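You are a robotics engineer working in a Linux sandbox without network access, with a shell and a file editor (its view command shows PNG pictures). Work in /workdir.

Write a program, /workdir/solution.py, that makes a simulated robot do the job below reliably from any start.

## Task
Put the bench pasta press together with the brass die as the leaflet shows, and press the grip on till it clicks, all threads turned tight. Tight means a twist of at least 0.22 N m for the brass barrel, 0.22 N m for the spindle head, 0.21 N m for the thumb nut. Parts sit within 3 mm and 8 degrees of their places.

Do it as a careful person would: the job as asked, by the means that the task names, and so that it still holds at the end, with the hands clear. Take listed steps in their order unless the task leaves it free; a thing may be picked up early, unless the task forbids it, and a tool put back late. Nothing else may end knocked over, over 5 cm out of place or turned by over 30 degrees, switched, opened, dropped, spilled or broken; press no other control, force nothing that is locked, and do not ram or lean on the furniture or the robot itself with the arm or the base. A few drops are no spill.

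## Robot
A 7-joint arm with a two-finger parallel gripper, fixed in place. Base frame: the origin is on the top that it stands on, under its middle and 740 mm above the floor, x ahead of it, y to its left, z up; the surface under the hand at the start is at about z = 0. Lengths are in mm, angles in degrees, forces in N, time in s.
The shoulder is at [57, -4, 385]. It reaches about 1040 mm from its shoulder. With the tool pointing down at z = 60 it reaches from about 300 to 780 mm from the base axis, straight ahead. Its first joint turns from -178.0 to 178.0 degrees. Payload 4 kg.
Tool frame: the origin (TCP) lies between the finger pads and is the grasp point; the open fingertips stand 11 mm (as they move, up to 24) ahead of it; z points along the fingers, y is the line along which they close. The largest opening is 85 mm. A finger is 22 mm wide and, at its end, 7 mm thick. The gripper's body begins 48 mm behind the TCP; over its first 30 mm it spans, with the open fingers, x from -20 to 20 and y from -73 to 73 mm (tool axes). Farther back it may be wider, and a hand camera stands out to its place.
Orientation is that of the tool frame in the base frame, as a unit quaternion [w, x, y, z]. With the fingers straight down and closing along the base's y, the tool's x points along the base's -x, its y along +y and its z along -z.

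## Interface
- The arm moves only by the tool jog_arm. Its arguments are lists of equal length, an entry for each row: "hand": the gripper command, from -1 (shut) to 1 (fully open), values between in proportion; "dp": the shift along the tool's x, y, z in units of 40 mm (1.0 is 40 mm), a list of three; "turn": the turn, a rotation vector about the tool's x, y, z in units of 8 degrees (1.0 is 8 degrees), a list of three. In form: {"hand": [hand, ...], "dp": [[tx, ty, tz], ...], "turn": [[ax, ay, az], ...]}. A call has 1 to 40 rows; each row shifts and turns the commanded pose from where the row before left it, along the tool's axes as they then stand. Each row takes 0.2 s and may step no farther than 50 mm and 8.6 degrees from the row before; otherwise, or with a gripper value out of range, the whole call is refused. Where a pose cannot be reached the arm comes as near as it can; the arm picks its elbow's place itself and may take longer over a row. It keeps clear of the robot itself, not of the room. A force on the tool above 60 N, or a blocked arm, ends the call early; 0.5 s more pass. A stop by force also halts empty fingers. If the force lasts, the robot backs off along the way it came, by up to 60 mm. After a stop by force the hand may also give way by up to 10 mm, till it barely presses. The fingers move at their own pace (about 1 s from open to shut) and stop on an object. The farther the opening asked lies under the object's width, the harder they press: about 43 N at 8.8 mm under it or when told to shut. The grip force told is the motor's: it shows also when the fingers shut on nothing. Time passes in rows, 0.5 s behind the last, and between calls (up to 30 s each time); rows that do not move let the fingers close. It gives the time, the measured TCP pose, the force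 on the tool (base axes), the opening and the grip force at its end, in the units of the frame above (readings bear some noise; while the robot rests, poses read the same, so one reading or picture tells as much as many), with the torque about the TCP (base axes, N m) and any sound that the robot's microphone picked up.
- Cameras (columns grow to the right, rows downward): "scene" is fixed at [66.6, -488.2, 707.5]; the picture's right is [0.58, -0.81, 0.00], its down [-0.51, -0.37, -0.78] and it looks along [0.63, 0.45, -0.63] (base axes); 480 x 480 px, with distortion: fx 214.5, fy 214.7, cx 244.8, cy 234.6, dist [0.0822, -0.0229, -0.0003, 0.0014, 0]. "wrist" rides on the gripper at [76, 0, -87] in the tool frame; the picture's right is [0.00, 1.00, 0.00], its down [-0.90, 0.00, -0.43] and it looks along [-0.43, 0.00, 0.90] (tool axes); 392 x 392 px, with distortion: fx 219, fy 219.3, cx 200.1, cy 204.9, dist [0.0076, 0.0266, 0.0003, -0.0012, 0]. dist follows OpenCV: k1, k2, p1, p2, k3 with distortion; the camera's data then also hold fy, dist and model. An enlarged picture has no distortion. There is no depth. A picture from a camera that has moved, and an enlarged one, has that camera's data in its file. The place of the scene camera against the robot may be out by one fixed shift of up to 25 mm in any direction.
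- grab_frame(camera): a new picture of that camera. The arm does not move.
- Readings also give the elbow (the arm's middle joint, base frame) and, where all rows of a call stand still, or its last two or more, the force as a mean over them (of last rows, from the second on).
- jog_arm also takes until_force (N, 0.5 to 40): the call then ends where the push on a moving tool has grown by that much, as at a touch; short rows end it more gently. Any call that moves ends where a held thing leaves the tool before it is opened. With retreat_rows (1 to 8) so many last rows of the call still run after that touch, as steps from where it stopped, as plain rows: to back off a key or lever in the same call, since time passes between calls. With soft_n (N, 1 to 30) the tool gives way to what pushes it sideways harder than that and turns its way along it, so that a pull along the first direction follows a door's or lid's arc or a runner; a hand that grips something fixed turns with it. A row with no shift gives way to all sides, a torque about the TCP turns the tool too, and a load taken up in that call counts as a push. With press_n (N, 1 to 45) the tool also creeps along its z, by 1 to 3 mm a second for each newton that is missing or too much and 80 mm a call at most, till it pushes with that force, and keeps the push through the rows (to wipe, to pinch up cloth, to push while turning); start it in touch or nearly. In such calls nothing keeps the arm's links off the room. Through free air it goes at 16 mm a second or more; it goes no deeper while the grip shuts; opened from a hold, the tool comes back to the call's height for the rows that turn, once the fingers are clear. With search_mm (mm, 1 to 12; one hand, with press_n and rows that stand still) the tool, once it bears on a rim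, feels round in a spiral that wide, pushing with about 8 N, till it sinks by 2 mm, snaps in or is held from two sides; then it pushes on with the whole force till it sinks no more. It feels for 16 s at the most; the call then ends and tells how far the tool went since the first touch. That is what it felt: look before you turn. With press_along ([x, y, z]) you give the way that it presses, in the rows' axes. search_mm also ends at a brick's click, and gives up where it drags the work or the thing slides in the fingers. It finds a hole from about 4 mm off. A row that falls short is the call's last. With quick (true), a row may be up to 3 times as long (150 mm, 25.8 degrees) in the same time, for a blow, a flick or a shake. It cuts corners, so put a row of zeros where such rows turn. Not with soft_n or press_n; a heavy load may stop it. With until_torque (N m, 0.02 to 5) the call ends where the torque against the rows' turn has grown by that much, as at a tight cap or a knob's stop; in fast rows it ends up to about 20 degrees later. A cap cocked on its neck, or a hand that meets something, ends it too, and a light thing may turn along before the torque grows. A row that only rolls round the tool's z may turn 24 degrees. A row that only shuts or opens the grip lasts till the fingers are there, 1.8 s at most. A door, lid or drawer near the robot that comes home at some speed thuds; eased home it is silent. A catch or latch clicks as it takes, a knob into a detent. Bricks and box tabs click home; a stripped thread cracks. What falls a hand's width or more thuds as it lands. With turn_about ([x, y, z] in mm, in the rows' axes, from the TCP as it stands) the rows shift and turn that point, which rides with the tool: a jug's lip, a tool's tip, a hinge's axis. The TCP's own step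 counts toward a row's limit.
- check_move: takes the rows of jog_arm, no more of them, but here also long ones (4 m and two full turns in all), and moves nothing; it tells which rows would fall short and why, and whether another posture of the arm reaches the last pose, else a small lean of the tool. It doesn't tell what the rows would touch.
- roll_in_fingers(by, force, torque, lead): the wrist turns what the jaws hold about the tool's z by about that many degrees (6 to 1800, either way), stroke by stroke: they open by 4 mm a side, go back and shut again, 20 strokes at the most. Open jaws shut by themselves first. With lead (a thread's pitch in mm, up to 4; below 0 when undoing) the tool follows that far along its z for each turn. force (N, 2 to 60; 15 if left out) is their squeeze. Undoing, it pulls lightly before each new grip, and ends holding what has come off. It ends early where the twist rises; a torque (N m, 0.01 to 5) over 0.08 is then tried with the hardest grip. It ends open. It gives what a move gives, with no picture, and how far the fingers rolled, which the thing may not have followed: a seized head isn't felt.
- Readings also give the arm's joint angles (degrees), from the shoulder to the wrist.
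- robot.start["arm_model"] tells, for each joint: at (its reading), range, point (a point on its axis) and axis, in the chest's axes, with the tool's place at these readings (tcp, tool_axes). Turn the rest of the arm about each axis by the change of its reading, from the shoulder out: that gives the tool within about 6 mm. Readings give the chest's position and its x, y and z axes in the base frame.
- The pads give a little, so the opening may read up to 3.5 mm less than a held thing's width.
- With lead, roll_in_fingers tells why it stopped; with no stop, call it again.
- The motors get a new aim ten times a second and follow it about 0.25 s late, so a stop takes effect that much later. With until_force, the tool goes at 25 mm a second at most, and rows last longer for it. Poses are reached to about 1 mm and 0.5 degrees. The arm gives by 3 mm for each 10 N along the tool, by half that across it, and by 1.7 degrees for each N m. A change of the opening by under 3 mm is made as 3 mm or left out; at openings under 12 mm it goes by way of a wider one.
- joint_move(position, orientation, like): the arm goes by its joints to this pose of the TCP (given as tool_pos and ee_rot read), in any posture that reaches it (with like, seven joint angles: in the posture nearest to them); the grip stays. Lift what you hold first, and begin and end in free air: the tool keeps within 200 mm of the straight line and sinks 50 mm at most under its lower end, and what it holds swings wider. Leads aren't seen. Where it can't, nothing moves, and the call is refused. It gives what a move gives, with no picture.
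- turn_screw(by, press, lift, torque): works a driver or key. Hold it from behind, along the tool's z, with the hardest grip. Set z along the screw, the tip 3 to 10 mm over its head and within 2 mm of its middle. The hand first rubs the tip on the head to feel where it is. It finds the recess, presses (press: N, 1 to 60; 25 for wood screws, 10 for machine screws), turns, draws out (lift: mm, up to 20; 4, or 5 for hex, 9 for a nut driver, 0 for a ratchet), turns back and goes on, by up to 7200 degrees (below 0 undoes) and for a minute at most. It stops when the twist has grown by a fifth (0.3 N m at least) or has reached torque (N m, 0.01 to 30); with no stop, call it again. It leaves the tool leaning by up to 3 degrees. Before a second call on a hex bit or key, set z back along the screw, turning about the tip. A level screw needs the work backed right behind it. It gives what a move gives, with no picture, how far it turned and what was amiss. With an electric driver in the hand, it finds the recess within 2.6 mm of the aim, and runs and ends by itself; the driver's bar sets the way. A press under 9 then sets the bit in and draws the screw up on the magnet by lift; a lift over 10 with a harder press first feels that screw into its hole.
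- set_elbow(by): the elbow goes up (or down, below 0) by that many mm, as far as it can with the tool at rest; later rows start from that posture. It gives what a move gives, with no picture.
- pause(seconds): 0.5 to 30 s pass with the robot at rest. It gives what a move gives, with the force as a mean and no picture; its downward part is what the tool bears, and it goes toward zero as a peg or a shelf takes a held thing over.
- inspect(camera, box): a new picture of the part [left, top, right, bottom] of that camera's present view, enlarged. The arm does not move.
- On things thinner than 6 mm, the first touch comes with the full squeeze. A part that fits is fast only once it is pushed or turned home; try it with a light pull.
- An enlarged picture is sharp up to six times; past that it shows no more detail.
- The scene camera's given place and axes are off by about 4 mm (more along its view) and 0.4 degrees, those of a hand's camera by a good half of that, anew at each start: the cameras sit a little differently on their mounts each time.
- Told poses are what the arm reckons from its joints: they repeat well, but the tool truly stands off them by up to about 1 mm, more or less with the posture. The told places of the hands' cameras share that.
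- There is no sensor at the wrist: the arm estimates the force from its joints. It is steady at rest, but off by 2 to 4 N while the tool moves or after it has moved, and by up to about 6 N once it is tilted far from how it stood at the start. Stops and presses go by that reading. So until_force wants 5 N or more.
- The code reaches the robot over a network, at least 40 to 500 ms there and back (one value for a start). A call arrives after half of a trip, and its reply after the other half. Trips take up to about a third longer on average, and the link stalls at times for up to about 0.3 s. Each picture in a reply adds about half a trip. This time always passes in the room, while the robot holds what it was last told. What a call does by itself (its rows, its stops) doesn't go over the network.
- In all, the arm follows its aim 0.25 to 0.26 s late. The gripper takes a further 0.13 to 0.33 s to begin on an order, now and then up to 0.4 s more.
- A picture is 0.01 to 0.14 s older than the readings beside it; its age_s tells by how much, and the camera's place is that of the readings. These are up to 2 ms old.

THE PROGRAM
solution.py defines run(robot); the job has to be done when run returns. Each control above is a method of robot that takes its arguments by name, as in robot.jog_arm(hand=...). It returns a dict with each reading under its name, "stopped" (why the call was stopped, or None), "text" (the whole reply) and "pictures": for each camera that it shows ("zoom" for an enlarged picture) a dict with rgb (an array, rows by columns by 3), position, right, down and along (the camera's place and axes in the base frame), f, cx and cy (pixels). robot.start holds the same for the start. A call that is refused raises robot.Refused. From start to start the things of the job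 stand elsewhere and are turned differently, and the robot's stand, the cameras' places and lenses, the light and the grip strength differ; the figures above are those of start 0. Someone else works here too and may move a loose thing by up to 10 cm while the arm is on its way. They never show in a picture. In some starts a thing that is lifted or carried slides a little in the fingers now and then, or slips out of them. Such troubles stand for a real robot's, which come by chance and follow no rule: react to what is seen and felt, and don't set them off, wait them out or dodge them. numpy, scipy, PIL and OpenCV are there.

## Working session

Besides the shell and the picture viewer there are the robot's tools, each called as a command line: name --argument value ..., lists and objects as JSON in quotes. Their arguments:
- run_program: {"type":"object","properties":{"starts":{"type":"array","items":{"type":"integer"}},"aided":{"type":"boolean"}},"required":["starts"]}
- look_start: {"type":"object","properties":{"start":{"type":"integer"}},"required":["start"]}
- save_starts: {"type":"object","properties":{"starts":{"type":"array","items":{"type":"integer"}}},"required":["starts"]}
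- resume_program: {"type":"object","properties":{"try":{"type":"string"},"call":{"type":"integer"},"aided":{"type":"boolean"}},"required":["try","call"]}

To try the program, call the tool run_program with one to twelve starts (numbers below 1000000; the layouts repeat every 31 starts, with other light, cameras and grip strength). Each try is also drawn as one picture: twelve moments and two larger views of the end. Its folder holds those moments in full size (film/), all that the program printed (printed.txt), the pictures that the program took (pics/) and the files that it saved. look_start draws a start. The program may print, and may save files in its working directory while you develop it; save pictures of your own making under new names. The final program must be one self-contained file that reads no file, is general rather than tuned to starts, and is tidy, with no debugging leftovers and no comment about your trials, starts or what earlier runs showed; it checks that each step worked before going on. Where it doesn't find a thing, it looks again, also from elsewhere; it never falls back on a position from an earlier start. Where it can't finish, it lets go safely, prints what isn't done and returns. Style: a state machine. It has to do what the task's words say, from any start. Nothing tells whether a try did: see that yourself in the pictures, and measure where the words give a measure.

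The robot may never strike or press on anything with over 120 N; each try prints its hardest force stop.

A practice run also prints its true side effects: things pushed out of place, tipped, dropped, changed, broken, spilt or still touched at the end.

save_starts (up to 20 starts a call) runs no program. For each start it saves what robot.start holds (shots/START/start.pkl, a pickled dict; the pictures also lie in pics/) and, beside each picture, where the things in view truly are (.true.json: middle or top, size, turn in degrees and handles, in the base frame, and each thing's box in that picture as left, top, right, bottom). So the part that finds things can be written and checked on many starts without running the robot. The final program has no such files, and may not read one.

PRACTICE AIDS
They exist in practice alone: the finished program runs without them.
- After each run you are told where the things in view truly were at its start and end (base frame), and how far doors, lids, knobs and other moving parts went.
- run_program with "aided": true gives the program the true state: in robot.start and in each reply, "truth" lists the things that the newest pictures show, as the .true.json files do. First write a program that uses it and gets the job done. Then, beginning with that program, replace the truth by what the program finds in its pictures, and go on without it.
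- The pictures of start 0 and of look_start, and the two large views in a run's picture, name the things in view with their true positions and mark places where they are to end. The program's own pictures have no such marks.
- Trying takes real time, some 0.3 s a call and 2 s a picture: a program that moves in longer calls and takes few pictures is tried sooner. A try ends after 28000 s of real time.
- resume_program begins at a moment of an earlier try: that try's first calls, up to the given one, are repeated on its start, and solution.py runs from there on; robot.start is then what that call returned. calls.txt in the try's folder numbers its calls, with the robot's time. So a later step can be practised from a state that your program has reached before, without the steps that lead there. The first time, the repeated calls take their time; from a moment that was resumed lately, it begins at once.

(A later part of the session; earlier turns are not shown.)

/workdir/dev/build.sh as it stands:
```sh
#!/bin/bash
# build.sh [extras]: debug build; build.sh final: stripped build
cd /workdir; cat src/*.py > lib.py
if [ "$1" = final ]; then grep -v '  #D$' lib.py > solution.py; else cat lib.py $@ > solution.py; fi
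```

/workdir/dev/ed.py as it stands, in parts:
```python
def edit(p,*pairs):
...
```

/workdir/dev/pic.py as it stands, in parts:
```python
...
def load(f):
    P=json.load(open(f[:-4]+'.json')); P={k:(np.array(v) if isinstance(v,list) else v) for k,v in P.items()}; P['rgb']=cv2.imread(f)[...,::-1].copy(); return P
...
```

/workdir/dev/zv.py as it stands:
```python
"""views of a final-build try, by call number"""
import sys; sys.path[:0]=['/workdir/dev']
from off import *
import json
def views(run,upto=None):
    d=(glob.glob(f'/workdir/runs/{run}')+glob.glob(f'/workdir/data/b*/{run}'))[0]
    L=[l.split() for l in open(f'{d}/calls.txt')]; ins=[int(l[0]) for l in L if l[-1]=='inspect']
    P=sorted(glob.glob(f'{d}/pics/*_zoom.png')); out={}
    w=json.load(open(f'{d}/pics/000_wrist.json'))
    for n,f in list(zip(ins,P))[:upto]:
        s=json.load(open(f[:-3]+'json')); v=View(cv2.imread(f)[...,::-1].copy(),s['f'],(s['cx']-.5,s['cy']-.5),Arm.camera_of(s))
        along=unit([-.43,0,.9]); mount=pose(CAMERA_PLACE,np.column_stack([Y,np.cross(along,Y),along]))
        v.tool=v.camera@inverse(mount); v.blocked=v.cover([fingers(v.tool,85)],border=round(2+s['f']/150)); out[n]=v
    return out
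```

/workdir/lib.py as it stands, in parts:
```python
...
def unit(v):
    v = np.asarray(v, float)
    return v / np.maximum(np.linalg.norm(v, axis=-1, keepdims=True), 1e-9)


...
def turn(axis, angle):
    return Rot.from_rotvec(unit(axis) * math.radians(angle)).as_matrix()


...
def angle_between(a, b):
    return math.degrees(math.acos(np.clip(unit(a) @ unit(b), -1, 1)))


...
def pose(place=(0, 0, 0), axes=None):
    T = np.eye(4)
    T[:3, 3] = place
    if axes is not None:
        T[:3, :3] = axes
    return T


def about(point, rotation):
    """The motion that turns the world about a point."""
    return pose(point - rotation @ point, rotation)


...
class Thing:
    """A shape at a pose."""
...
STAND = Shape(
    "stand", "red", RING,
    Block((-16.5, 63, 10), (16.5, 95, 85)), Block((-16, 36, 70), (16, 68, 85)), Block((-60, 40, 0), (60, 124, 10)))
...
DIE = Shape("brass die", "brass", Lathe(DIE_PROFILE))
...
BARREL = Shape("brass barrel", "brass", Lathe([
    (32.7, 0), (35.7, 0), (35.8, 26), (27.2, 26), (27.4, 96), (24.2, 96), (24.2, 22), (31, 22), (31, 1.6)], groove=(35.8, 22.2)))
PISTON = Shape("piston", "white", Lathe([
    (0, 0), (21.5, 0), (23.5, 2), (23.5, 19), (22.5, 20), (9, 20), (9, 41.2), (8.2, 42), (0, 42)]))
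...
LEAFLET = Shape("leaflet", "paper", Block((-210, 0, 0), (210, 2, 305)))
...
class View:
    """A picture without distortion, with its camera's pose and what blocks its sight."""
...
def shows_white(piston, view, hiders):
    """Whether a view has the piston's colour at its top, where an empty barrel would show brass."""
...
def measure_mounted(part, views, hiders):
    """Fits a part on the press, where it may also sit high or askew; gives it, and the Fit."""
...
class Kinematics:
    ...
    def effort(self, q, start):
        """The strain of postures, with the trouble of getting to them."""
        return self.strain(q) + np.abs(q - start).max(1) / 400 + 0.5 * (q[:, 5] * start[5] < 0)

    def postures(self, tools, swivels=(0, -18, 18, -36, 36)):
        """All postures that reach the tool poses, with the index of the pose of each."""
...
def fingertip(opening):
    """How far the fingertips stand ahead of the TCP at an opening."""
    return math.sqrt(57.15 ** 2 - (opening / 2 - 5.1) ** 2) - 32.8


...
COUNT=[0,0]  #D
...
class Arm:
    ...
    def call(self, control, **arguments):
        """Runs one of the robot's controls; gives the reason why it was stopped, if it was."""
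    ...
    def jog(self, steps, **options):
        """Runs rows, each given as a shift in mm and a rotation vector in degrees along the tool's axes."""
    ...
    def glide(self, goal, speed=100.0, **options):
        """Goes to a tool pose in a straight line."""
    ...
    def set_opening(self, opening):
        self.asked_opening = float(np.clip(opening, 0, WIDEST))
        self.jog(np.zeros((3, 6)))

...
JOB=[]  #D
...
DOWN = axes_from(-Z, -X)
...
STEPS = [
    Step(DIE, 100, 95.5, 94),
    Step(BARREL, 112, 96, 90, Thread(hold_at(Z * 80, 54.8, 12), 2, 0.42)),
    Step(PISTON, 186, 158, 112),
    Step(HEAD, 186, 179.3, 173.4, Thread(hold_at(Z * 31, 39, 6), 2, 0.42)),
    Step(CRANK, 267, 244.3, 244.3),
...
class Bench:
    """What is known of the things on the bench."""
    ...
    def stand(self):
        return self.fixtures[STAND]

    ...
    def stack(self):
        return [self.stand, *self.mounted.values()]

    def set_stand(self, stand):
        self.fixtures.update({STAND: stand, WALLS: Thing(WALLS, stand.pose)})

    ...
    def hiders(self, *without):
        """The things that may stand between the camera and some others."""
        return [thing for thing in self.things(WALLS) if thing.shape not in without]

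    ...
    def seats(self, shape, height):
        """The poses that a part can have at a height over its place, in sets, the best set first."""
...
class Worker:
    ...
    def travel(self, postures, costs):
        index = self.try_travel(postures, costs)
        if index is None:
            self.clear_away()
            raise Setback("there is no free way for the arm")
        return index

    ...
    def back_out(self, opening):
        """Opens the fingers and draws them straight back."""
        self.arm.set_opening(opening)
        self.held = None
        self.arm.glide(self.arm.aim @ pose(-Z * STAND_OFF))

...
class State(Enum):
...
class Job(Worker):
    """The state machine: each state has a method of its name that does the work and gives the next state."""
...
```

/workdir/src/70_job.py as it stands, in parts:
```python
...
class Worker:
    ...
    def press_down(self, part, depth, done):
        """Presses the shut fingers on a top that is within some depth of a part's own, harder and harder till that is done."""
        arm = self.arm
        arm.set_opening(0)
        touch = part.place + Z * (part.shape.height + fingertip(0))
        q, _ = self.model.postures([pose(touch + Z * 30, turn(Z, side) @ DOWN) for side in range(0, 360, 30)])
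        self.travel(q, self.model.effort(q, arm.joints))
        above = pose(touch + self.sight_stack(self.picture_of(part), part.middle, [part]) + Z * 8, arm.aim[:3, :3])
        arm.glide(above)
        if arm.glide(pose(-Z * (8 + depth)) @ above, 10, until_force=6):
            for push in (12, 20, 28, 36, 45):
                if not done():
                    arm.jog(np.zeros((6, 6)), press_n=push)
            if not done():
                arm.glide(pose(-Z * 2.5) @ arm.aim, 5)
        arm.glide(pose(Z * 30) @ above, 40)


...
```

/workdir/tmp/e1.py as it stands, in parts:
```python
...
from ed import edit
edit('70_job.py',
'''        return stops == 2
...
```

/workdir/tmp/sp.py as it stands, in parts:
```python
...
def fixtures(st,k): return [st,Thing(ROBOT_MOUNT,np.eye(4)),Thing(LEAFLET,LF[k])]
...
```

```bash
cd /workdir; sed -n 1,62p runs/065_start245/log.txt | cut -c1-260; ls runs/065_start245/dbg | head -30
```

```text
>> 161 pause {'seconds': 0.5} 0 426.8 [290.0, 342.8, 255.0] [1.8, 1.7, 0.1] -0.15 40.3 [66, 50, -2, 72, 16, 96, 19] {}
===== FIND_STAND 3 t 426.8 call 161
===== CHECK 3 t 426.8 call 161
>> 162 joint_move {} 0 431.6 [327.5, 235.7, 273.8] [0.8, 1.3, -1.9] 0.09 40.3 [39, 16, 0, 115, -3, 49, 82] {}
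>> 163 joint_move {} 0 433.2 [326.4, 236.2, 213.4] [1.1, 0.5, 0.1] 0.04 40.3 [39, 23, -1, 120, -2, 37, 82] {}
check 164 piston score 0.78 len 350 [ 2.  -0.2  0.7] 0.9 -0.0
===== SURVEY 3 t 433.2 call 164
>> 165 joint_move {} 0 445.4 [290.4, 299.2, 470.1] [-0.6, 0.1, -1.3] 0.16 40.3 [54, 9, 3, 85, 0, 86, -127] {}
spot 167 [680.5 224.3  15. ] None
spot 168 [435.8 101.8  15. ] ('wooden grip', array([436.4, 104.2,  12.8]), 0.88, 96)
spot 169 [467.2 312.8  15. ] ('crank arm', array([497.9, 308.4,  14. ]), 0.88, 279)
spot 170 [562.4 247.7  15. ] ('thumb nut', array([562.7, 248.1,   9.5]), 0.88, 84)
spot 171 [ 18.6 229.8  15. ] ('blue die', array([ 18.8, 211.6,   9. ]), 0.75, 73)
spot 172 [626.7 233.1  15. ] ('spindle head', array([646.4, 229. ,  19.2]), 0.73, 245)
rest? [([304.0, 314.0], 0.31, 60), ([280.0, 309.0], 0.0, 0), ([280.0, 306.0], 0.0, 0)]
rest? [([275.0, 310.0], 0.0, 0), ([312.0, 457.0], 0.21, 382), ([278.0, 306.0], 0.0, 0)]
rest? [([89.0, 194.0], 0.35, 199), ([79.0, 224.0], 0.33, 384), ([79.0, 224.0], 0.33, 384)]
rest? [([492.0, 212.0], 0.83, 514), ([492.0, 212.0], 0.82, 514), ([465.0, 199.0], 0.21, 545)]
rest 176 crank rest score 0.0 len 0 [491.5 212.3   6. ]
>> 177 joint_move {} 0 463.0 [290.3, 299.3, 470.2] [1.7, -0.6, 0.2] 0.04 40.3 [50, 9, -3, 85, 1, 86, -38] {}
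>> 179 joint_move {} 0 470.5 [290.2, 299.4, 469.9] [2.5, 0.4, -0.5] 0.11 40.3 [49, 9, -4, 85, 0, 86, 82] {}
spot 181 [233.8 322.7  15. ] None
===== LOCATE 3 t 470.5 call 181
>> 182 joint_move {} 0 475.2 [639.5, 216.9, 214.6] [1.1, 1.2, 0.5] 0.2 40.3 [20, 51, -1, 63, 0, 66, 40] {}
spot 184 spindle head score 0.66 len 1136
spot 184 [673.9 222.2  15. ] ('spindle head', array([647.1, 231.1,  19.2]), 0.66, 300)
spot 185 thumb nut score 0.87 len 172
spot 185 [562.6 249.6  15. ] ('thumb nut', array([563.2, 250.1,   9.5]), 0.87, 80)
>> 187 joint_move {} 0 480.6 [647.2, 248.9, 129.8] [0.7, 0.4, -0.4] 0.09 40.3 [33, 73, 2, 36, 19, 86, 53] {}
refine 186 spindle head score 0.57 len 1985 [647.3 231.4  19.2] 111
refine 188 spindle head score 0.57 len 1985 [647.3 231.4  19.2] 111
===== TAKE 3 t 480.6 call 188
plan MOUNT 2.5 w 39 open 61.0 lean 41 pitch 70 [13.6  0.  39. ] 1.1 0.0
>> 189 jog_arm {} 3 492.4 [647.0, 248.8, 130.0] [-0.4, 0.6, -1.1] 0.11 61.6 [33, 72, 2, 36, 19, 86, 54] {}
>> 190 joint_move {} 0 493.6 [647.0, 249.0, 190.0] [1.0, 1.3, -2.6] 0.01 61.6 [33, 68, 2, 34, 19, 91, 56] {}
>> 191 joint_move {} 0 498.7 [614.5, 240.2, 76.0] [1.3, 0.9, -0.9] -0.11 61.6 [39, 58, -1, 102, 100, 34, 31] {}
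confirm 192 spindle head score 0.81 len 952 [ 0.3 -0.7 -0.7] [-1.4 -0.2 -0. ] 0.76
>> 193 jog_arm {} 1 500.7 [626.2, 236.2, 63.9] [-0.2, -1.0, -0.8] 0.08 61.6 [38, 60, -1, 100, 103, 33, 30] {}
>> 194 jog_arm {'until_force': 10} 8 503.1 [650.4, 229.7, 34.6] [0.0, 0.1, 0.0] 0.02 61.6 [36, 65, 0, 96, 105, 32, 30] {}
>> 195 jog_arm {} 3 505.2 [650.2, 230.1, 34.8] [0.2, 0.4, 0.4] 0.0 39.6 [36, 65, 0, 96, 105, 32, 30] {}
>> 196 jog_arm {'until_force': 18} 6 508.9 [649.3, 230.2, 104.5] [1.8, -0.1, -8.0] -0.07 39.6 [35, 56, 0, 98, 95, 31, 42] {}
held 197 spindle head score 0.79 len 560 ([0.78, 0.79, 0.79, 0.79, 0.79], 5) [0.7 0.7] [688.6 219.4 105.1]
===== MOUNT 3 t 508.9 call 197
>> 198 joint_move {} 0 512.8 [649.6, 229.6, 285.3] [0.3, 0.3, -5.6] -0.01 39.6 [29, 37, -10, 94, 66, 41, 80] {}
>> 199 joint_move {} 0 516.3 [432.4, 158.5, 197.2] [3.0, 0.2, -6.1] 0.01 39.6 [15, 42, -18, 92, 16, 67, 108] {}
>> 200 joint_move {} 0 519.8 [302.0, 292.9, 356.2] [0.4, 1.3, -2.6] 0.45 39.6 [2, 47, -24, 90, -35, 92, 138] {}
>> 201 joint_move {} 0 521.3 [302.4, 292.1, 236.1] [0.5, -0.2, -2.3] 0.26 39.6 [3, 60, -23, 92, -30, 82, 146] {}
held 202 spindle head score 0.78 len 577 ([0.78, 0.77, 0.77, 0.77, 0.77], 5) [0.6 0.5] [291.1 298.5 197.6]
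stack 202 piston score 0.94 len 106 [ 0.6 -0.7  0. ]
off 1.1 0.3
>> 203 jog_arm {'until_force': 10} 2 523.6 [301.8, 292.6, 228.1] [1.0, 0.8, -1.8] 0.4 39.6 [3, 61, -23, 91, -30, 81, 146] {}
>> 204 jog_arm {'until_force': 8} 6 525.6 [302.2, 293.1, 217.4] [2.5, -1.1, 4.8] 0.21 39.6 [3, 62, -23, 91, -30, 81, 147] {}
depth -0.36051413676142374
held 205 spindle head score 0.77 len 564 ([0.77, 0.77, 0.77, 0.78, 0.77], 5) [0.5 0.6] [290.5 299.1 178.5]
>> 206 jog_arm {} 3 529.2 [302.3, 293.1, 217.3] [1.6, -0.1, 2.5] 0.3 61.2 [3, 62, -23, 91, -30, 81, 147] {}
>> 207 jog_arm {} 3 530.5 [346.7, 266.9, 234.0] [1.0, 0.2, 0.5] 0.29 61.6 [0, 63, -22, 83, -28, 89, 144] {}
===== CHECK 4 t 530.5 call 207
>> 208 joint_move {} 0 532.9 [364.0, 256.9, 246.3] [1.5, 1.3, 2.2] 0.37 61.6 [13, 48, -3, 88, -32, 85, 149] {}
check 209 spindle head score 0.81 len 971 [ 0.2  0.  -0.5] 0.5 -0.0
===== FASTEN 4 t 532.9 call 209
>> 210 jog_arm {} 3 535.3 [363.8, 256.8, 245.9] [1.5, 1.1, 2.1] 0.36 55.6 [13, 48, -3, 88, -32, 85, 149] {}
>> 211 joint_move {} 0 537.0 [364.3, 257.2, 306.3] [0.4, 0.0, 1.3] 0.15 55.6 [11, 43, -6, 86, -30, 91, 144] {}
161_ck_CHECK.pkl
161_ck_FIND_STAND.pkl
164_check.jpg
164_check.pkl
164_ck_SURVEY.pkl
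176_rest.jpg
176_rest.pkl
181_ck_LOCATE.pkl
184_spot.jpg
184_spot.pkl
185_spot.jpg
185_spot.pkl
186_refine.jpg
186_refine.pkl
188_ck_TAKE.pkl
188_refine.jpg
188_refine.pkl
192_confirm.jpg
192_confirm.pkl
197_ck_MOUNT.pkl
197_held.jpg
197_held.pkl
202_held.jpg
202_held.pkl
202_stack.jpg
202_stack.pkl
205_held.jpg
205_held.pkl
207_ck_CHECK.pkl
209_check.jpg
```

```bash
cd /workdir; python - <<'EOF'
import cv2,glob,numpy as np
a=cv2.imread('runs/065_start245/dbg/164_check.jpg'); b=cv2.imread('runs/065_start245/dbg/202_stack.jpg')
P=sorted(glob.glob('runs/065_start245/pics/*_zoom.png')); print(len(P),P[:3])
c=cv2.imread(P[0])
cv2.imwrite('tmp/m.png',np.hstack([cv2.resize(x,(480,480)) for x in (a,b,c)]))
EOF
sed -n 150,168p runs/065_start245/calls.txt; ls runs | tail -4
```

```text
65 ['runs/065_start245/pics/199_zoom.png', 'runs/065_start245/pics/201_zoom.png', 'runs/065_start245/pics/202_zoom.png']
150 409.4 s jog_arm
151 409.6 s inspect
152 411.6 s joint_move
153 414.5 s joint_move
154 415.9 s joint_move
155 416.2 s inspect
156 418.0 s jog_arm
157 421.6 s jog_arm
158 421.9 s inspect
159 424.2 s jog_arm
160 425.6 s jog_arm
161 426.8 s pause
162 431.6 s joint_move
163 433.2 s joint_move
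164 433.4 s inspect
165 445.4 s joint_move
166 445.7 s inspect
167 446.2 s inspect
168 447.9 s inspect
063_start248
063_start249
063_start250
065_start245
```

View /workdir/tmp/m.png

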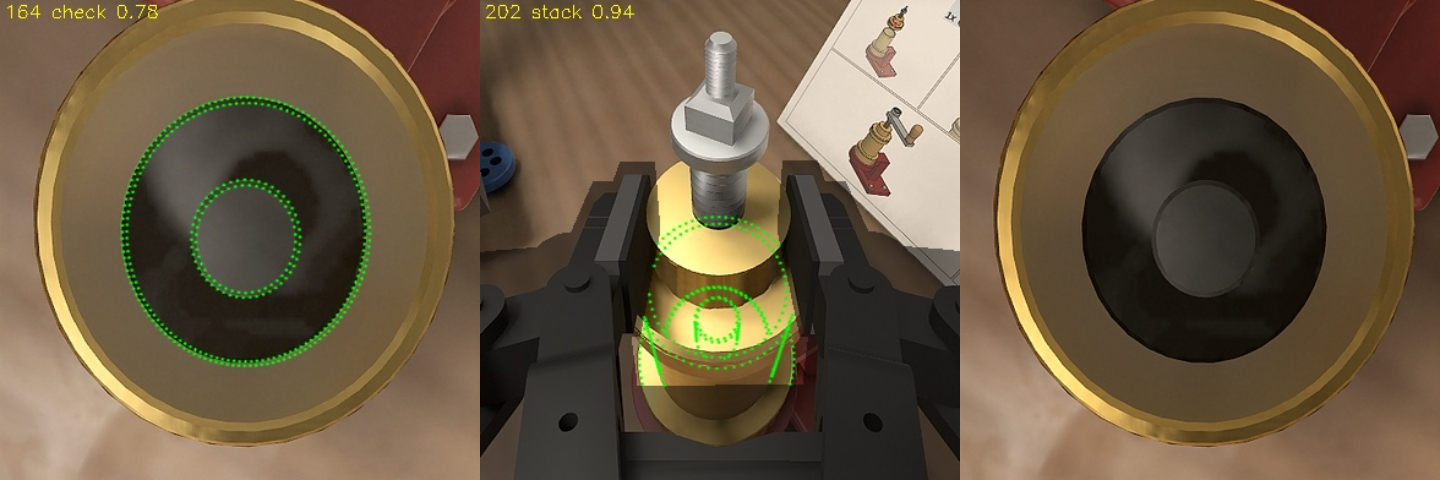

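```bash
cd /workdir; cat > dev/t_jam.py <<'EOF'


def run(robot):
    c = pickle.load(open('/workdir/data/cal245.pkl', 'rb'))
    tilt, side, rise = map(float, open('/workdir/tmp/jam.txt').read().split())
    robot.start = pickle.load(open('/workdir/shots/245/start.pkl', 'rb'))
    j = Job(robot); JOB[:] = [j]; a, b = j.arm, j.bench; COUNT[0] = 158
    a.call('pause', seconds=.5); a.aim = a.tool; a.asked_opening = 6; a.mount_error = c['mount']
    b.set_stand(Thing(STAND, c['stand'])); b.fixtures[LEAFLET] = Thing(LEAFLET, c['leaflet']); j.calibrated = True
    for st in STEPS[:3]:
        b.mounted[st.shape] = Thing(st.shape, b.seats(st.shape, st.home)[0][0])
    j.secured = {DIE, BARREL}; j.checked = False
    a.glide(pose(Z * rise) @ a.aim, 20)
    axis = turn(Z, side) @ unit(a.aim[:3, 2] * [1, 1, 0])
    a.glide(about(b.stand.place + Z * (169 + rise), turn(axis, tilt)) @ a.aim, 10)
    j.back_out(40)
    j.find_stand = j.next_task
    j.survey = lambda: (print('PISTON SECURED', dict(j.setbacks)), State.DONE)[1]
    j.run()
EOF
dev/build.sh dev/t_jam.py; echo "12 0 2" > tmp/jam.txt
```

```text
(no output)
```

resume_program --try "063_start245" --call 158

```text
start 245: the program ran to its end; ended at 437 s after 8 calls; force stops 0; side effects: none; picture: runs/066_start245/film.png
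truly, at the start (base frame, mm): brass die middle [153.0, 304.0, 9.0], turned 19.0 degrees; piston middle [18.0, 345.0, 21.0], turned -2.0 degrees; crank arm middle [498.0, 311.0, 14.0], turned 171.0 degrees; brass barrel middle [329.0, 186.0, 33.0], turned -78.0 degrees; spindle head middle [647.0, 232.0, 19.0], turned -143.0 degrees; thumb nut middle [563.0, 251.0, 10.0], turned 7.0 degrees; wooden grip middle [438.0, 106.0, 13.0], turned 20.0 degrees; crank rest middle [492.0, 215.0, 6.0], turned 0.0 degrees; leaflet middle [302.0, 593.0, 133.0], turned 3.0 degrees
truly, at the end (base frame, mm): piston middle [290.0, 300.0, 133.0], turned 33.0 degrees; crank arm middle [498.0, 311.0, 14.0], turned 171.0 degrees; brass barrel middle [290.0, 300.0, 138.0], turned 133.0 degrees; spindle head middle [647.0, 232.0, 19.0], turned -143.0 degrees; thumb nut middle [563.0, 251.0, 10.0], turned 7.0 degrees; wooden grip middle [438.0, 106.0, 13.0], turned 20.0 degrees; blue die middle [20.0, 210.0, 9.0], turned 0.0 degrees; leaflet middle [302.0, 593.0, 133.0], turned 3.0 degrees; crank rest middle [492.0, 215.0, 6.0], turned 0.0 degrees
PISTON SECURED {}
```

```bash
cd /workdir; cut -c1-200 runs/066_start245/log.txt; python - <<'EOF'
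s=open('dev/t_jam.py').read()
s=s.replace("""    tilt, side, rise = map(float, open('/workdir/tmp/jam.txt').read().split())
""","""    L = open('/workdir/tmp/jam.txt').read().strip().split('\\n'); k = len(os.listdir('/workdir/runs')) - int(L[0])
    tilt, side, rise = map(float, L[k].split()); print('JAM', tilt, side, rise)
""")
open('dev/t_jam.py','w').write(s)
EOF
dev/build.sh dev/t_jam.py; n=$(ls runs | wc -l); printf "$n\n22 0 4\n-20 0 4\n14 90 6\n-14 90 6\n" > tmp/jam.txt; cat tmp/jam.txt
```

```text
>> 159 pause {'seconds': 0.5} 0 423.2 [290.5, 307.7, 213.5] [0.3, 1.4, 0.5] 0.08 18.0 [65, 50, -1, 81, 16, 87, 18] {}
>> 160 jog_arm {} 1 424.2 [290.7, 307.8, 215.7] [1.0, 2.5, 0.3] -0.01 18.0 [65, 50, -1, 81, 16, 87, 18] {}
>> 161 jog_arm {} 5 426.0 [283.6, 307.8, 214.2] [7.3, 1.8, -3.3] -0.07 18.4 [72, 48, 2, 87, 20, 82, 6] {}
>> 162 jog_arm {} 3 428.4 [283.7, 307.9, 214.4] [1.3, 1.1, -1.6] -0.01 40.0 [72, 48, 2, 86, 20, 82, 6] {}
>> 163 jog_arm {} 3 429.8 [271.8, 343.1, 255.7] [1.1, 1.3, -1.9] -0.09 40.0 [74, 47, 1, 78, 19, 91, 7] {}
===== FIND_STAND 3 t 429.8 call 163
===== CHECK 3 t 429.8 call 163
>> 164 joint_move {} 0 435.0 [217.5, 299.2, 273.8] [2.9, 1.2, 0.3] 0.17 40.0 [64, 14, 0, 118, 2, 47, -65] {}
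>> 165 joint_move {} 0 436.6 [217.7, 299.3, 212.9] [1.0, 0.1, -0.5] 0.13 40.0 [64, 21, 0, 123, 3, 35, -66] {}
check 166 piston score 0.96 len 397 [-0.4  0.1 -1.5] 0.1 -0.0
===== SURVEY 3 t 436.6 call 166
330
22 0 4
-20 0 4
14 90 6
-14 90 6
```

resume_program --try "063_start245" --call 158

```text
start 245: the program ran to its end; ended at 437 s after 8 calls; force stops 0; side effects: none; picture: runs/067_start245/film.png
truly, at the start (base frame, mm): brass die middle [153.0, 304.0, 9.0], turned 19.0 degrees; piston middle [18.0, 345.0, 21.0], turned -2.0 degrees; crank arm middle [498.0, 311.0, 14.0], turned 171.0 degrees; brass barrel middle [329.0, 186.0, 33.0], turned -78.0 degrees; spindle head middle [647.0, 232.0, 19.0], turned -143.0 degrees; thumb nut middle [563.0, 251.0, 10.0], turned 7.0 degrees; wooden grip middle [438.0, 106.0, 13.0], turned 20.0 degrees; crank rest middle [492.0, 215.0, 6.0], turned 0.0 degrees; leaflet middle [302.0, 593.0, 133.0], turned 3.0 degrees
truly, at the end (base frame, mm): piston middle [290.0, 301.0, 133.0], turned 29.0 degrees; crank arm middle [498.0, 311.0, 14.0], turned 171.0 degrees; brass barrel middle [290.0, 300.0, 138.0], turned 133.0 degrees; spindle head middle [647.0, 232.0, 19.0], turned -143.0 degrees; thumb nut middle [563.0, 251.0, 10.0], turned 7.0 degrees; wooden grip middle [438.0, 106.0, 13.0], turned 20.0 degrees; blue die middle [20.0, 210.0, 9.0], turned 0.0 degrees; leaflet middle [302.0, 593.0, 133.0], turned 3.0 degrees; crank rest middle [492.0, 215.0, 6.0], turned 0.0 degrees
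JAM 22.0 0.0 4.0
PISTON SECURED {}
```

resume_program --try "063_start245" --call 158

```text
start 245: the program ran to its end; ended at 437 s after 8 calls; force stops 0; side effects: none; picture: runs/068_start245/film.png
truly, at the start (base frame, mm): brass die middle [153.0, 304.0, 9.0], turned 19.0 degrees; piston middle [18.0, 345.0, 21.0], turned -2.0 degrees; crank arm middle [498.0, 311.0, 14.0], turned 171.0 degrees; brass barrel middle [329.0, 186.0, 33.0], turned -78.0 degrees; spindle head middle [647.0, 232.0, 19.0], turned -143.0 degrees; thumb nut middle [563.0, 251.0, 10.0], turned 7.0 degrees; wooden grip middle [438.0, 106.0, 13.0], turned 20.0 degrees; crank rest middle [492.0, 215.0, 6.0], turned 0.0 degrees; leaflet middle [302.0, 593.0, 133.0], turned 3.0 degrees
truly, at the end (base frame, mm): piston middle [290.0, 301.0, 133.0], turned 24.0 degrees; crank arm middle [498.0, 311.0, 14.0], turned 171.0 degrees; brass barrel middle [290.0, 300.0, 138.0], turned 133.0 degrees; spindle head middle [647.0, 232.0, 19.0], turned -143.0 degrees; thumb nut middle [563.0, 251.0, 10.0], turned 7.0 degrees; wooden grip middle [438.0, 106.0, 13.0], turned 20.0 degrees; crank rest middle [492.0, 215.0, 6.0], turned 0.0 degrees; leaflet middle [302.0, 593.0, 133.0], turned 3.0 degrees
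JAM -20.0 0.0 4.0
PISTON SECURED {}
```

resume_program --try "063_start245" --call 158

```text
start 245: the program ran to its end; ended at 437 s after 8 calls; force stops 0; side effects: none; picture: runs/069_start245/film.png
truly, at the start (base frame, mm): brass die middle [153.0, 304.0, 9.0], turned 19.0 degrees; piston middle [18.0, 345.0, 21.0], turned -2.0 degrees; crank arm middle [498.0, 311.0, 14.0], turned 171.0 degrees; brass barrel middle [329.0, 186.0, 33.0], turned -78.0 degrees; spindle head middle [647.0, 232.0, 19.0], turned -143.0 degrees; thumb nut middle [563.0, 251.0, 10.0], turned 7.0 degrees; wooden grip middle [438.0, 106.0, 13.0], turned 20.0 degrees; crank rest middle [492.0, 215.0, 6.0], turned 0.0 degrees; leaflet middle [302.0, 593.0, 133.0], turned 3.0 degrees
truly, at the end (base frame, mm): piston middle [290.0, 300.0, 133.0], turned 30.0 degrees; crank arm middle [498.0, 311.0, 14.0], turned 171.0 degrees; brass barrel middle [290.0, 300.0, 138.0], turned 133.0 degrees; spindle head middle [647.0, 232.0, 19.0], turned -143.0 degrees; thumb nut middle [563.0, 251.0, 10.0], turned 7.0 degrees; wooden grip middle [438.0, 106.0, 13.0], turned 20.0 degrees; crank rest middle [492.0, 215.0, 6.0], turned 0.0 degrees; leaflet middle [302.0, 593.0, 133.0], turned 3.0 degrees
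JAM 14.0 90.0 6.0
PISTON SECURED {}
```

resume_program --try "063_start245" --call 158

```text
start 245: the program ran to its end; ended at 437 s after 8 calls; force stops 0; side effects: none; picture: runs/070_start245/film.png
truly, at the start (base frame, mm): brass die middle [153.0, 304.0, 9.0], turned 19.0 degrees; piston middle [18.0, 345.0, 21.0], turned -2.0 degrees; crank arm middle [498.0, 311.0, 14.0], turned 171.0 degrees; brass barrel middle [329.0, 186.0, 33.0], turned -78.0 degrees; spindle head middle [647.0, 232.0, 19.0], turned -143.0 degrees; thumb nut middle [563.0, 251.0, 10.0], turned 7.0 degrees; wooden grip middle [438.0, 106.0, 13.0], turned 20.0 degrees; crank rest middle [492.0, 215.0, 6.0], turned 0.0 degrees; leaflet middle [302.0, 593.0, 133.0], turned 3.0 degrees
truly, at the end (base frame, mm): piston middle [290.0, 300.0, 133.0], turned 29.0 degrees; crank arm middle [498.0, 311.0, 14.0], turned 171.0 degrees; brass barrel middle [290.0, 300.0, 138.0], turned 133.0 degrees; spindle head middle [647.0, 232.0, 19.0], turned -143.0 degrees; thumb nut middle [563.0, 251.0, 10.0], turned 7.0 degrees; wooden grip middle [438.0, 106.0, 13.0], turned 20.0 degrees; crank rest middle [492.0, 215.0, 6.0], turned 0.0 degrees; leaflet middle [302.0, 593.0, 133.0], turned 3.0 degrees
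JAM -14.0 90.0 6.0
PISTON SECURED {}
```

```bash
cd /workdir; cat > dev/t_jam2.py <<'EOF'


def run(robot):
    c = pickle.load(open('/workdir/data/cal245.pkl', 'rb'))
    L = open('/workdir/tmp/jam.txt').read().strip().split('\n'); k = len(os.listdir('/workdir/runs')) - int(L[0])
    push, side, far = map(float, L[k].split()); print('DRAG', push, side, far)
    robot.start = pickle.load(open('/workdir/shots/245/start.pkl', 'rb'))
    j = Job(robot); JOB[:] = [j]; a, b = j.arm, j.bench; COUNT[0] = 158
    a.call('pause', seconds=.5); a.aim = a.tool; a.asked_opening = 6; a.mount_error = c['mount']
    b.set_stand(Thing(STAND, c['stand'])); b.fixtures[LEAFLET] = Thing(LEAFLET, c['leaflet']); j.calibrated = True
    for st in STEPS[:3]:
        b.mounted[st.shape] = Thing(st.shape, b.seats(st.shape, st.home)[0][0])
    j.secured = {DIE, BARREL}; j.checked = False
    j.back_out(40)
    a.set_opening(0)
    touch = b.stand.place + Z * (186 + fingertip(0))
    q, _ = j.model.postures([pose(touch + Z * 30, turn(Z, s) @ DOWN) for s in range(0, 360, 30)])
    j.travel(q, j.model.effort(q, a.joints))
    way = turn(Z, side) @ a.aim[:3, 0]
    above = pose(touch + Z * 8 - way * 4, a.aim[:3, :3]); a.glide(above)
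    a.glide(pose(-Z * 45) @ above, 10, until_force=6)
    a.jog(np.zeros((6, 6)), press_n=push)
    a.glide(pose(way * far) @ a.aim, 8)
    a.glide(pose(Z * 8) @ a.aim, 25)
    a.glide(pose(Z * 30) @ above, 40)
    j.find_stand = j.next_task
    def survey():
        if not j.setbacks and not getattr(j, 'forced', 0):
            j.forced = 1; print('NOT JAMMED, forcing UNJAM'); j.secured.discard(PISTON); j.checked = False; return State.UNJAM
        print('PISTON SECURED', dict(j.setbacks)); return State.DONE
    j.survey = survey
    j.run()
EOF
dev/build.sh dev/t_jam2.py; n=$(ls runs | wc -l); printf "$n\n12 0 14\n20 180 15\n" > tmp/jam.txt
cat > tmp/chk245.py <<'EOF'
import sys; sys.path[:0]=['/workdir/dev']
from zv import *
c=pickle.load(open('/workdir/data/cal245.pkl','rb')); V=views('063_start245')
b=Bench(); b.set_stand(Thing(STAND,c['stand']))
for st in STEPS[:3]: b.mounted[st.shape]=Thing(st.shape,b.seats(st.shape,st.home)[0][0])
part=b.stack[-1]
for v in V.values(): v.camera=v.camera@c['mount']; v.eye=v.camera[:3,3]
for ns in ((163,165,168),(172,174,178),(188,190,193),(203,205,208)):
    vs=[]
    for n in ns:
        v=V[n]; w=View(v.rgb,v.focal,v.centre,v.camera); w.blocked=v.blocked; vs.append(w)
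        seen,r=measure_mounted(part,vs,b.hiders(PISTON))
        print(n,round(r.score,2),seen.place-part.place,round(angle_between(seen.axis,Z),1),shows_white(seen,vs[-1],b.stack[:-1]))
EOF
python tmp/chk245.py
```

```text
Traceback (most recent call last):
  File "/workdir/tmp/chk245.py", line 7, in <module>
    for v in V.values(): v.camera=v.camera@c['mount']; v.eye=v.camera[:3,3]
                                                       ^^^^^
AttributeError: property 'eye' of 'View' object has no setter
```

resume_program --try "063_start245" --call 158

```text
start 245: the program ran to its end; ended at 471 s after 25 calls; force stops 0; side effects: none; picture: runs/071_start245/film.png
truly, at the start (base frame, mm): brass die middle [153.0, 304.0, 9.0], turned 19.0 degrees; piston middle [18.0, 345.0, 21.0], turned -2.0 degrees; crank arm middle [498.0, 311.0, 14.0], turned 171.0 degrees; brass barrel middle [329.0, 186.0, 33.0], turned -78.0 degrees; spindle head middle [647.0, 232.0, 19.0], turned -143.0 degrees; thumb nut middle [563.0, 251.0, 10.0], turned 7.0 degrees; wooden grip middle [438.0, 106.0, 13.0], turned 20.0 degrees; crank rest middle [492.0, 215.0, 6.0], turned 0.0 degrees; leaflet middle [302.0, 593.0, 133.0], turned 3.0 degrees
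truly, at the end (base frame, mm): piston middle [290.0, 301.0, 133.0], turned 32.0 degrees; crank arm middle [498.0, 311.0, 14.0], turned 171.0 degrees; brass barrel middle [290.0, 300.0, 138.0], turned 133.0 degrees; spindle head middle [647.0, 232.0, 19.0], turned -143.0 degrees; thumb nut middle [563.0, 251.0, 10.0], turned 7.0 degrees; wooden grip middle [438.0, 106.0, 13.0], turned 20.0 degrees; crank rest middle [492.0, 215.0, 6.0], turned 0.0 degrees; blue die middle [20.0, 210.0, 9.0], turned 0.0 degrees; leaflet middle [302.0, 593.0, 133.0], turned 3.0 degrees
DRAG 12.0 0.0 14.0
NOT JAMMED, forcing UNJAM
PISTON SECURED {}
```

```bash
cd /workdir; cut -c1-220 runs/071_start245/log.txt; sed -i "s/; v.eye=v.camera\[:3,3\]//" tmp/chk245.py; python tmp/chk245.py
```

```text
>> 159 pause {'seconds': 0.5} 0 423.2 [290.5, 307.7, 213.5] [0.1, 1.4, 0.4] 0.09 18.0 [65, 50, -1, 81, 16, 87, 18] {}
>> 160 jog_arm {} 3 425.2 [290.3, 307.7, 213.5] [1.0, 2.5, 0.0] -0.01 40.3 [65, 50, -1, 82, 16, 87, 18] {}
>> 161 jog_arm {} 3 426.6 [289.7, 342.6, 255.0] [1.3, 0.0, -1.4] -0.01 40.3 [66, 50, -2, 72, 16, 96, 19] {}
>> 162 jog_arm {} 3 428.7 [289.8, 342.8, 255.3] [1.0, -0.1, -0.9] 0.0 0.0 [66, 50, -2, 72, 16, 96, 19] {}
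>> 163 joint_move {} 0 430.0 [289.4, 316.0, 308.9] [-0.1, 2.9, -1.9] 0.03 0.0 [65, 43, -2, 75, 16, 100, 21] {}
>> 164 joint_move {} 0 433.8 [290.3, 299.1, 240.0] [0.9, 0.4, -0.7] 0.05 0.0 [53, 22, 1, 114, 0, 44, 38] {}
>> 165 jog_arm {} 2 434.9 [290.2, 294.8, 218.3] [2.3, 0.8, 0.3] 0.19 0.0 [52, 24, 0, 116, 0, 40, 38] {}
>> 166 jog_arm {'until_force': 6} 23 440.2 [290.2, 295.3, 177.6] [1.1, -0.3, -0.2] 0.14 0.0 [52, 29, 0, 118, 0, 32, 38] {'stopped': 'stopped in row 23: the force on the tool changed by as much as was asked; the commanded
>> 167 jog_arm {'press_n': 12.0} 6 442.2 [290.2, 295.3, 177.5] [-0.9, -2.8, 12.2] 0.15 0.0 [52, 29, 0, 118, 0, 32, 38] {}
>> 168 jog_arm {} 9 444.8 [291.3, 307.6, 177.7] [0.0, -6.7, 13.7] 0.15 0.0 [53, 30, 0, 116, 0, 34, 36] {}
>> 169 jog_arm {} 2 446.0 [290.5, 310.3, 180.2] [1.2, -0.5, 0.5] 0.07 0.0 [53, 30, 0, 116, 0, 34, 37] {}
>> 170 jog_arm {} 9 448.5 [290.6, 295.3, 243.5] [3.1, 0.3, -0.4] 0.02 0.0 [52, 21, 0, 114, 0, 44, 38] {}
===== FIND_STAND 3 t 448.5 call 170
===== CHECK 3 t 448.5 call 170
>> 171 joint_move {} 0 450.6 [290.7, 226.5, 273.4] [1.9, 0.6, -1.0] 0.04 0.0 [42, 12, -1, 121, -2, 46, 49] {}
>> 172 joint_move {} 0 452.2 [290.6, 226.8, 212.7] [0.3, 0.8, 1.3] 0.13 0.0 [42, 19, -1, 126, -2, 33, 49] {}
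check 173 piston score 0.62 len 354 [1.2 1.4 1.4] 1.0 -0.0
===== SURVEY 3 t 452.2 call 173
===== UNJAM 3 t 452.2 call 173
>> 174 jog_arm {} 3 454.2 [290.8, 226.9, 213.1] [0.4, 0.7, 1.3] 0.13 0.0 [42, 19, -1, 126, -2, 33, 49] {}
>> 175 joint_move {} 0 455.9 [289.9, 226.0, 273.6] [1.1, 0.3, 0.2] 0.08 0.0 [41, 12, -2, 121, -2, 46, 48] {}
>> 176 joint_move {} 0 457.4 [290.7, 300.2, 240.7] [1.0, 1.0, -1.8] 0.12 0.0 [53, 22, 1, 113, 0, 44, 38] {}
stack 177 brass barrel score 0.9 len 776 [ 0.1 -0.5 -0.9]
>> 178 jog_arm {} 2 459.1 [290.5, 298.7, 217.9] [2.3, 0.7, -0.2] 0.15 0.0 [53, 24, 1, 115, 0, 40, 38] {}
>> 179 jog_arm {'until_force': 6} 21 464.3 [290.3, 298.6, 177.6] [0.7, 1.8, 2.5] 0.19 0.0 [52, 29, 0, 118, 0, 33, 38] {'stopped': 'stopped in row 21: the force on the tool changed by as much as was asked; the commanded p
>> 180 jog_arm {} 9 466.9 [290.3, 298.2, 247.5] [1.5, 1.2, -0.5] 0.05 0.0 [52, 21, 0, 113, 0, 46, 38] {}
===== CHECK 3 t 466.9 call 180
>> 181 joint_move {} 0 468.8 [290.8, 226.1, 273.4] [2.0, 0.5, 1.0] 0.14 0.0 [43, 12, 0, 121, -2, 45, 48] {}
>> 182 joint_move {} 0 470.4 [290.5, 226.6, 213.0] [2.0, 1.7, 0.0] 0.2 0.0 [42, 19, -1, 126, -2, 33, 48] {}
check 183 piston score 0.55 len 354 [1.5 1.1 1.4] 1.0 -0.0
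===== SURVEY 3 t 470.4 call 183
163 0.8 [0.5 1.  5.2] 5.9 True
165 0.83 [0.4 1.  5. ] 6.0 True
168 0.79 [0.2 1.2 4.5] 6.5 True
172 0.87 [0.7 0.8 5.2] 5.9 True
174 0.87 [0.7 0.9 5.2] 6.0 True
178 0.83 [0.7 0.8 5.8] 5.8 True
188 0.88 [-0.   1.5  3.6] 6.6 True
190 0.88 [-0.1  1.5  3.7] 6.6 True
193 0.85 [0.1 1.  5.2] 6.0 True
203 0.91 [0.  0.9 4.3] 6.0 True
205 0.9 [0.  1.  4.3] 6.1 True
208 0.86 [0.1 0.8 5.2] 5.8 True
```

```bash
cd /workdir; dev/build.sh dev/t_jam.py; n=$(ls runs | wc -l); printf "$n\n0 0 0\n5 90 10\n-5 90 14\n6 0 14\n-6 45 8\n3 135 0\n" > tmp/jam.txt
```

```text
(no output)
```

resume_program --try "063_start245" --call 158

```text
start 245: the program ran to its end; ended at 435 s after 8 calls; force stops 0; side effects: none; picture: runs/072_start245/film.png
truly, at the start (base frame, mm): brass die middle [153.0, 304.0, 9.0], turned 19.0 degrees; piston middle [18.0, 345.0, 21.0], turned -2.0 degrees; crank arm middle [498.0, 311.0, 14.0], turned 171.0 degrees; brass barrel middle [329.0, 186.0, 33.0], turned -78.0 degrees; spindle head middle [647.0, 232.0, 19.0], turned -143.0 degrees; thumb nut middle [563.0, 251.0, 10.0], turned 7.0 degrees; wooden grip middle [438.0, 106.0, 13.0], turned 20.0 degrees; crank rest middle [492.0, 215.0, 6.0], turned 0.0 degrees; leaflet middle [302.0, 593.0, 133.0], turned 3.0 degrees
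truly, at the end (base frame, mm): piston middle [290.0, 300.0, 133.0], turned 36.0 degrees; crank arm middle [498.0, 311.0, 14.0], turned 171.0 degrees; brass barrel middle [290.0, 300.0, 138.0], turned 133.0 degrees; spindle head middle [647.0, 232.0, 19.0], turned -143.0 degrees; thumb nut middle [563.0, 251.0, 10.0], turned 7.0 degrees; wooden grip middle [438.0, 106.0, 13.0], turned 20.0 degrees; crank rest middle [492.0, 215.0, 6.0], turned 0.0 degrees; leaflet middle [302.0, 593.0, 133.0], turned 3.0 degrees
JAM 0.0 0.0 0.0
PISTON SECURED {}
```

resume_program --try "063_start245" --call 158

```text
start 245: the program ran to its end; ended at 436 s after 8 calls; force stops 0; side effects: none; picture: runs/073_start245/film.png
truly, at the start (base frame, mm): brass die middle [153.0, 304.0, 9.0], turned 19.0 degrees; piston middle [18.0, 345.0, 21.0], turned -2.0 degrees; crank arm middle [498.0, 311.0, 14.0], turned 171.0 degrees; brass barrel middle [329.0, 186.0, 33.0], turned -78.0 degrees; spindle head middle [647.0, 232.0, 19.0], turned -143.0 degrees; thumb nut middle [563.0, 251.0, 10.0], turned 7.0 degrees; wooden grip middle [438.0, 106.0, 13.0], turned 20.0 degrees; crank rest middle [492.0, 215.0, 6.0], turned 0.0 degrees; leaflet middle [302.0, 593.0, 133.0], turned 3.0 degrees
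truly, at the end (base frame, mm): piston middle [290.0, 300.0, 133.0], turned 33.0 degrees; crank arm middle [498.0, 311.0, 14.0], turned 171.0 degrees; brass barrel middle [290.0, 300.0, 138.0], turned 133.0 degrees; spindle head middle [647.0, 232.0, 19.0], turned -143.0 degrees; thumb nut middle [563.0, 251.0, 10.0], turned 7.0 degrees; wooden grip middle [438.0, 106.0, 13.0], turned 20.0 degrees; crank rest middle [492.0, 215.0, 6.0], turned 0.0 degrees; leaflet middle [302.0, 593.0, 133.0], turned 3.0 degrees
JAM 5.0 90.0 10.0
PISTON SECURED {}
```

resume_program --try "063_start245" --call 158

```text
start 245: the program ran to its end; ended at 436 s after 8 calls; force stops 0; side effects: none; picture: runs/074_start245/film.png
truly, at the start (base frame, mm): brass die middle [153.0, 304.0, 9.0], turned 19.0 degrees; piston middle [18.0, 345.0, 21.0], turned -2.0 degrees; crank arm middle [498.0, 311.0, 14.0], turned 171.0 degrees; brass barrel middle [329.0, 186.0, 33.0], turned -78.0 degrees; spindle head middle [647.0, 232.0, 19.0], turned -143.0 degrees; thumb nut middle [563.0, 251.0, 10.0], turned 7.0 degrees; wooden grip middle [438.0, 106.0, 13.0], turned 20.0 degrees; crank rest middle [492.0, 215.0, 6.0], turned 0.0 degrees; leaflet middle [302.0, 593.0, 133.0], turned 3.0 degrees
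truly, at the end (base frame, mm): piston middle [291.0, 300.0, 133.0], turned 23.0 degrees; crank arm middle [498.0, 311.0, 14.0], turned 171.0 degrees; brass barrel middle [290.0, 300.0, 138.0], turned 133.0 degrees; spindle head middle [647.0, 232.0, 19.0], turned -143.0 degrees; thumb nut middle [563.0, 251.0, 10.0], turned 7.0 degrees; wooden grip middle [438.0, 106.0, 13.0], turned 20.0 degrees; crank rest middle [492.0, 215.0, 6.0], turned 0.0 degrees; leaflet middle [302.0, 593.0, 133.0], turned 3.0 degrees
JAM -5.0 90.0 14.0
PISTON SECURED {}
```

resume_program --try "063_start245" --call 158

```text
start 245: the program ran to its end; ended at 437 s after 8 calls; force stops 0; side effects: none; picture: runs/075_start245/film.png
truly, at the start (base frame, mm): brass die middle [153.0, 304.0, 9.0], turned 19.0 degrees; piston middle [18.0, 345.0, 21.0], turned -2.0 degrees; crank arm middle [498.0, 311.0, 14.0], turned 171.0 degrees; brass barrel middle [329.0, 186.0, 33.0], turned -78.0 degrees; spindle head middle [647.0, 232.0, 19.0], turned -143.0 degrees; thumb nut middle [563.0, 251.0, 10.0], turned 7.0 degrees; wooden grip middle [438.0, 106.0, 13.0], turned 20.0 degrees; crank rest middle [492.0, 215.0, 6.0], turned 0.0 degrees; leaflet middle [302.0, 593.0, 133.0], turned 3.0 degrees
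truly, at the end (base frame, mm): piston middle [291.0, 299.0, 133.0], turned 36.0 degrees; crank arm middle [498.0, 311.0, 14.0], turned 171.0 degrees; brass barrel middle [290.0, 300.0, 138.0], turned 133.0 degrees; spindle head middle [647.0, 232.0, 19.0], turned -143.0 degrees; thumb nut middle [563.0, 251.0, 10.0], turned 7.0 degrees; wooden grip middle [438.0, 106.0, 13.0], turned 20.0 degrees; crank rest middle [492.0, 215.0, 6.0], turned 0.0 degrees; leaflet middle [302.0, 593.0, 133.0], turned 3.0 degrees
JAM 6.0 0.0 14.0
PISTON SECURED {}
```

resume_program --try "063_start245" --call 158

```text
start 245: the program ran to its end; ended at 436 s after 8 calls; force stops 0; side effects: none; picture: runs/076_start245/film.png
truly, at the start (base frame, mm): brass die middle [153.0, 304.0, 9.0], turned 19.0 degrees; piston middle [18.0, 345.0, 21.0], turned -2.0 degrees; crank arm middle [498.0, 311.0, 14.0], turned 171.0 degrees; brass barrel middle [329.0, 186.0, 33.0], turned -78.0 degrees; spindle head middle [647.0, 232.0, 19.0], turned -143.0 degrees; thumb nut middle [563.0, 251.0, 10.0], turned 7.0 degrees; wooden grip middle [438.0, 106.0, 13.0], turned 20.0 degrees; crank rest middle [492.0, 215.0, 6.0], turned 0.0 degrees; leaflet middle [302.0, 593.0, 133.0], turned 3.0 degrees
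truly, at the end (base frame, mm): piston middle [291.0, 300.0, 133.0], turned 36.0 degrees; crank arm middle [498.0, 311.0, 14.0], turned 171.0 degrees; brass barrel middle [290.0, 300.0, 138.0], turned 133.0 degrees; spindle head middle [647.0, 232.0, 19.0], turned -143.0 degrees; thumb nut middle [563.0, 251.0, 10.0], turned 7.0 degrees; wooden grip middle [438.0, 106.0, 13.0], turned 20.0 degrees; crank rest middle [492.0, 215.0, 6.0], turned 0.0 degrees; leaflet middle [302.0, 593.0, 133.0], turned 3.0 degrees
JAM -6.0 45.0 8.0
PISTON SECURED {}
```

resume_program --try "063_start245" --call 158

```text
start 245: the program ran to its end; ended at 435 s after 8 calls; force stops 0; side effects: none; picture: runs/077_start245/film.png
truly, at the start (base frame, mm): brass die middle [153.0, 304.0, 9.0], turned 19.0 degrees; piston middle [18.0, 345.0, 21.0], turned -2.0 degrees; crank arm middle [498.0, 311.0, 14.0], turned 171.0 degrees; brass barrel middle [329.0, 186.0, 33.0], turned -78.0 degrees; spindle head middle [647.0, 232.0, 19.0], turned -143.0 degrees; thumb nut middle [563.0, 251.0, 10.0], turned 7.0 degrees; wooden grip middle [438.0, 106.0, 13.0], turned 20.0 degrees; crank rest middle [492.0, 215.0, 6.0], turned 0.0 degrees; leaflet middle [302.0, 593.0, 133.0], turned 3.0 degrees
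truly, at the end (base frame, mm): piston middle [290.0, 299.0, 133.0], turned 35.0 degrees; crank arm middle [498.0, 311.0, 14.0], turned 171.0 degrees; brass barrel middle [290.0, 300.0, 138.0], turned 133.0 degrees; spindle head middle [647.0, 232.0, 19.0], turned -143.0 degrees; thumb nut middle [563.0, 251.0, 10.0], turned 7.0 degrees; wooden grip middle [438.0, 106.0, 13.0], turned 20.0 degrees; crank rest middle [492.0, 215.0, 6.0], turned 0.0 degrees; leaflet middle [302.0, 593.0, 133.0], turned 3.0 degrees
JAM 3.0 135.0 0.0
PISTON SECURED {}
```

```bash
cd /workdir
python - <<'EOF'
import sys; sys.path[:0]=['/workdir/dev']
from ed import edit
edit('70_job.py',
'''        """Presses the shut fingers on a top that is within some depth of a part's own, harder and harder till that is done."""
''','''        """Lowers the shut fingers onto a part, or up to `depth` into it, and pushes harder and harder till `done` says so."""
''')
EOF
dev/build.sh final; python dev/lint.py; (python dev/dry.py all 0 > tmp/d0.txt 2>&1 & python dev/dry.py all 1 > tmp/d1.txt 2>&1; wait); cat tmp/d0.txt tmp/d1.txt | awk '{print $2}' | sort | uniq -c; grep -h '!' tmp/d0.txt tmp/d1.txt | cut -c1-250; diff data/final_d.py solution.py
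```

```text
blank runs [] prints ['print("The press is together: its threads are tight and ', 'print(f"Not done: {\', \'.join(missing) or \'tidying up\'}; ']
Still running in the background as job /tmp/bash_jobs.1000/af8c7ff15baa (pid 16681).
```

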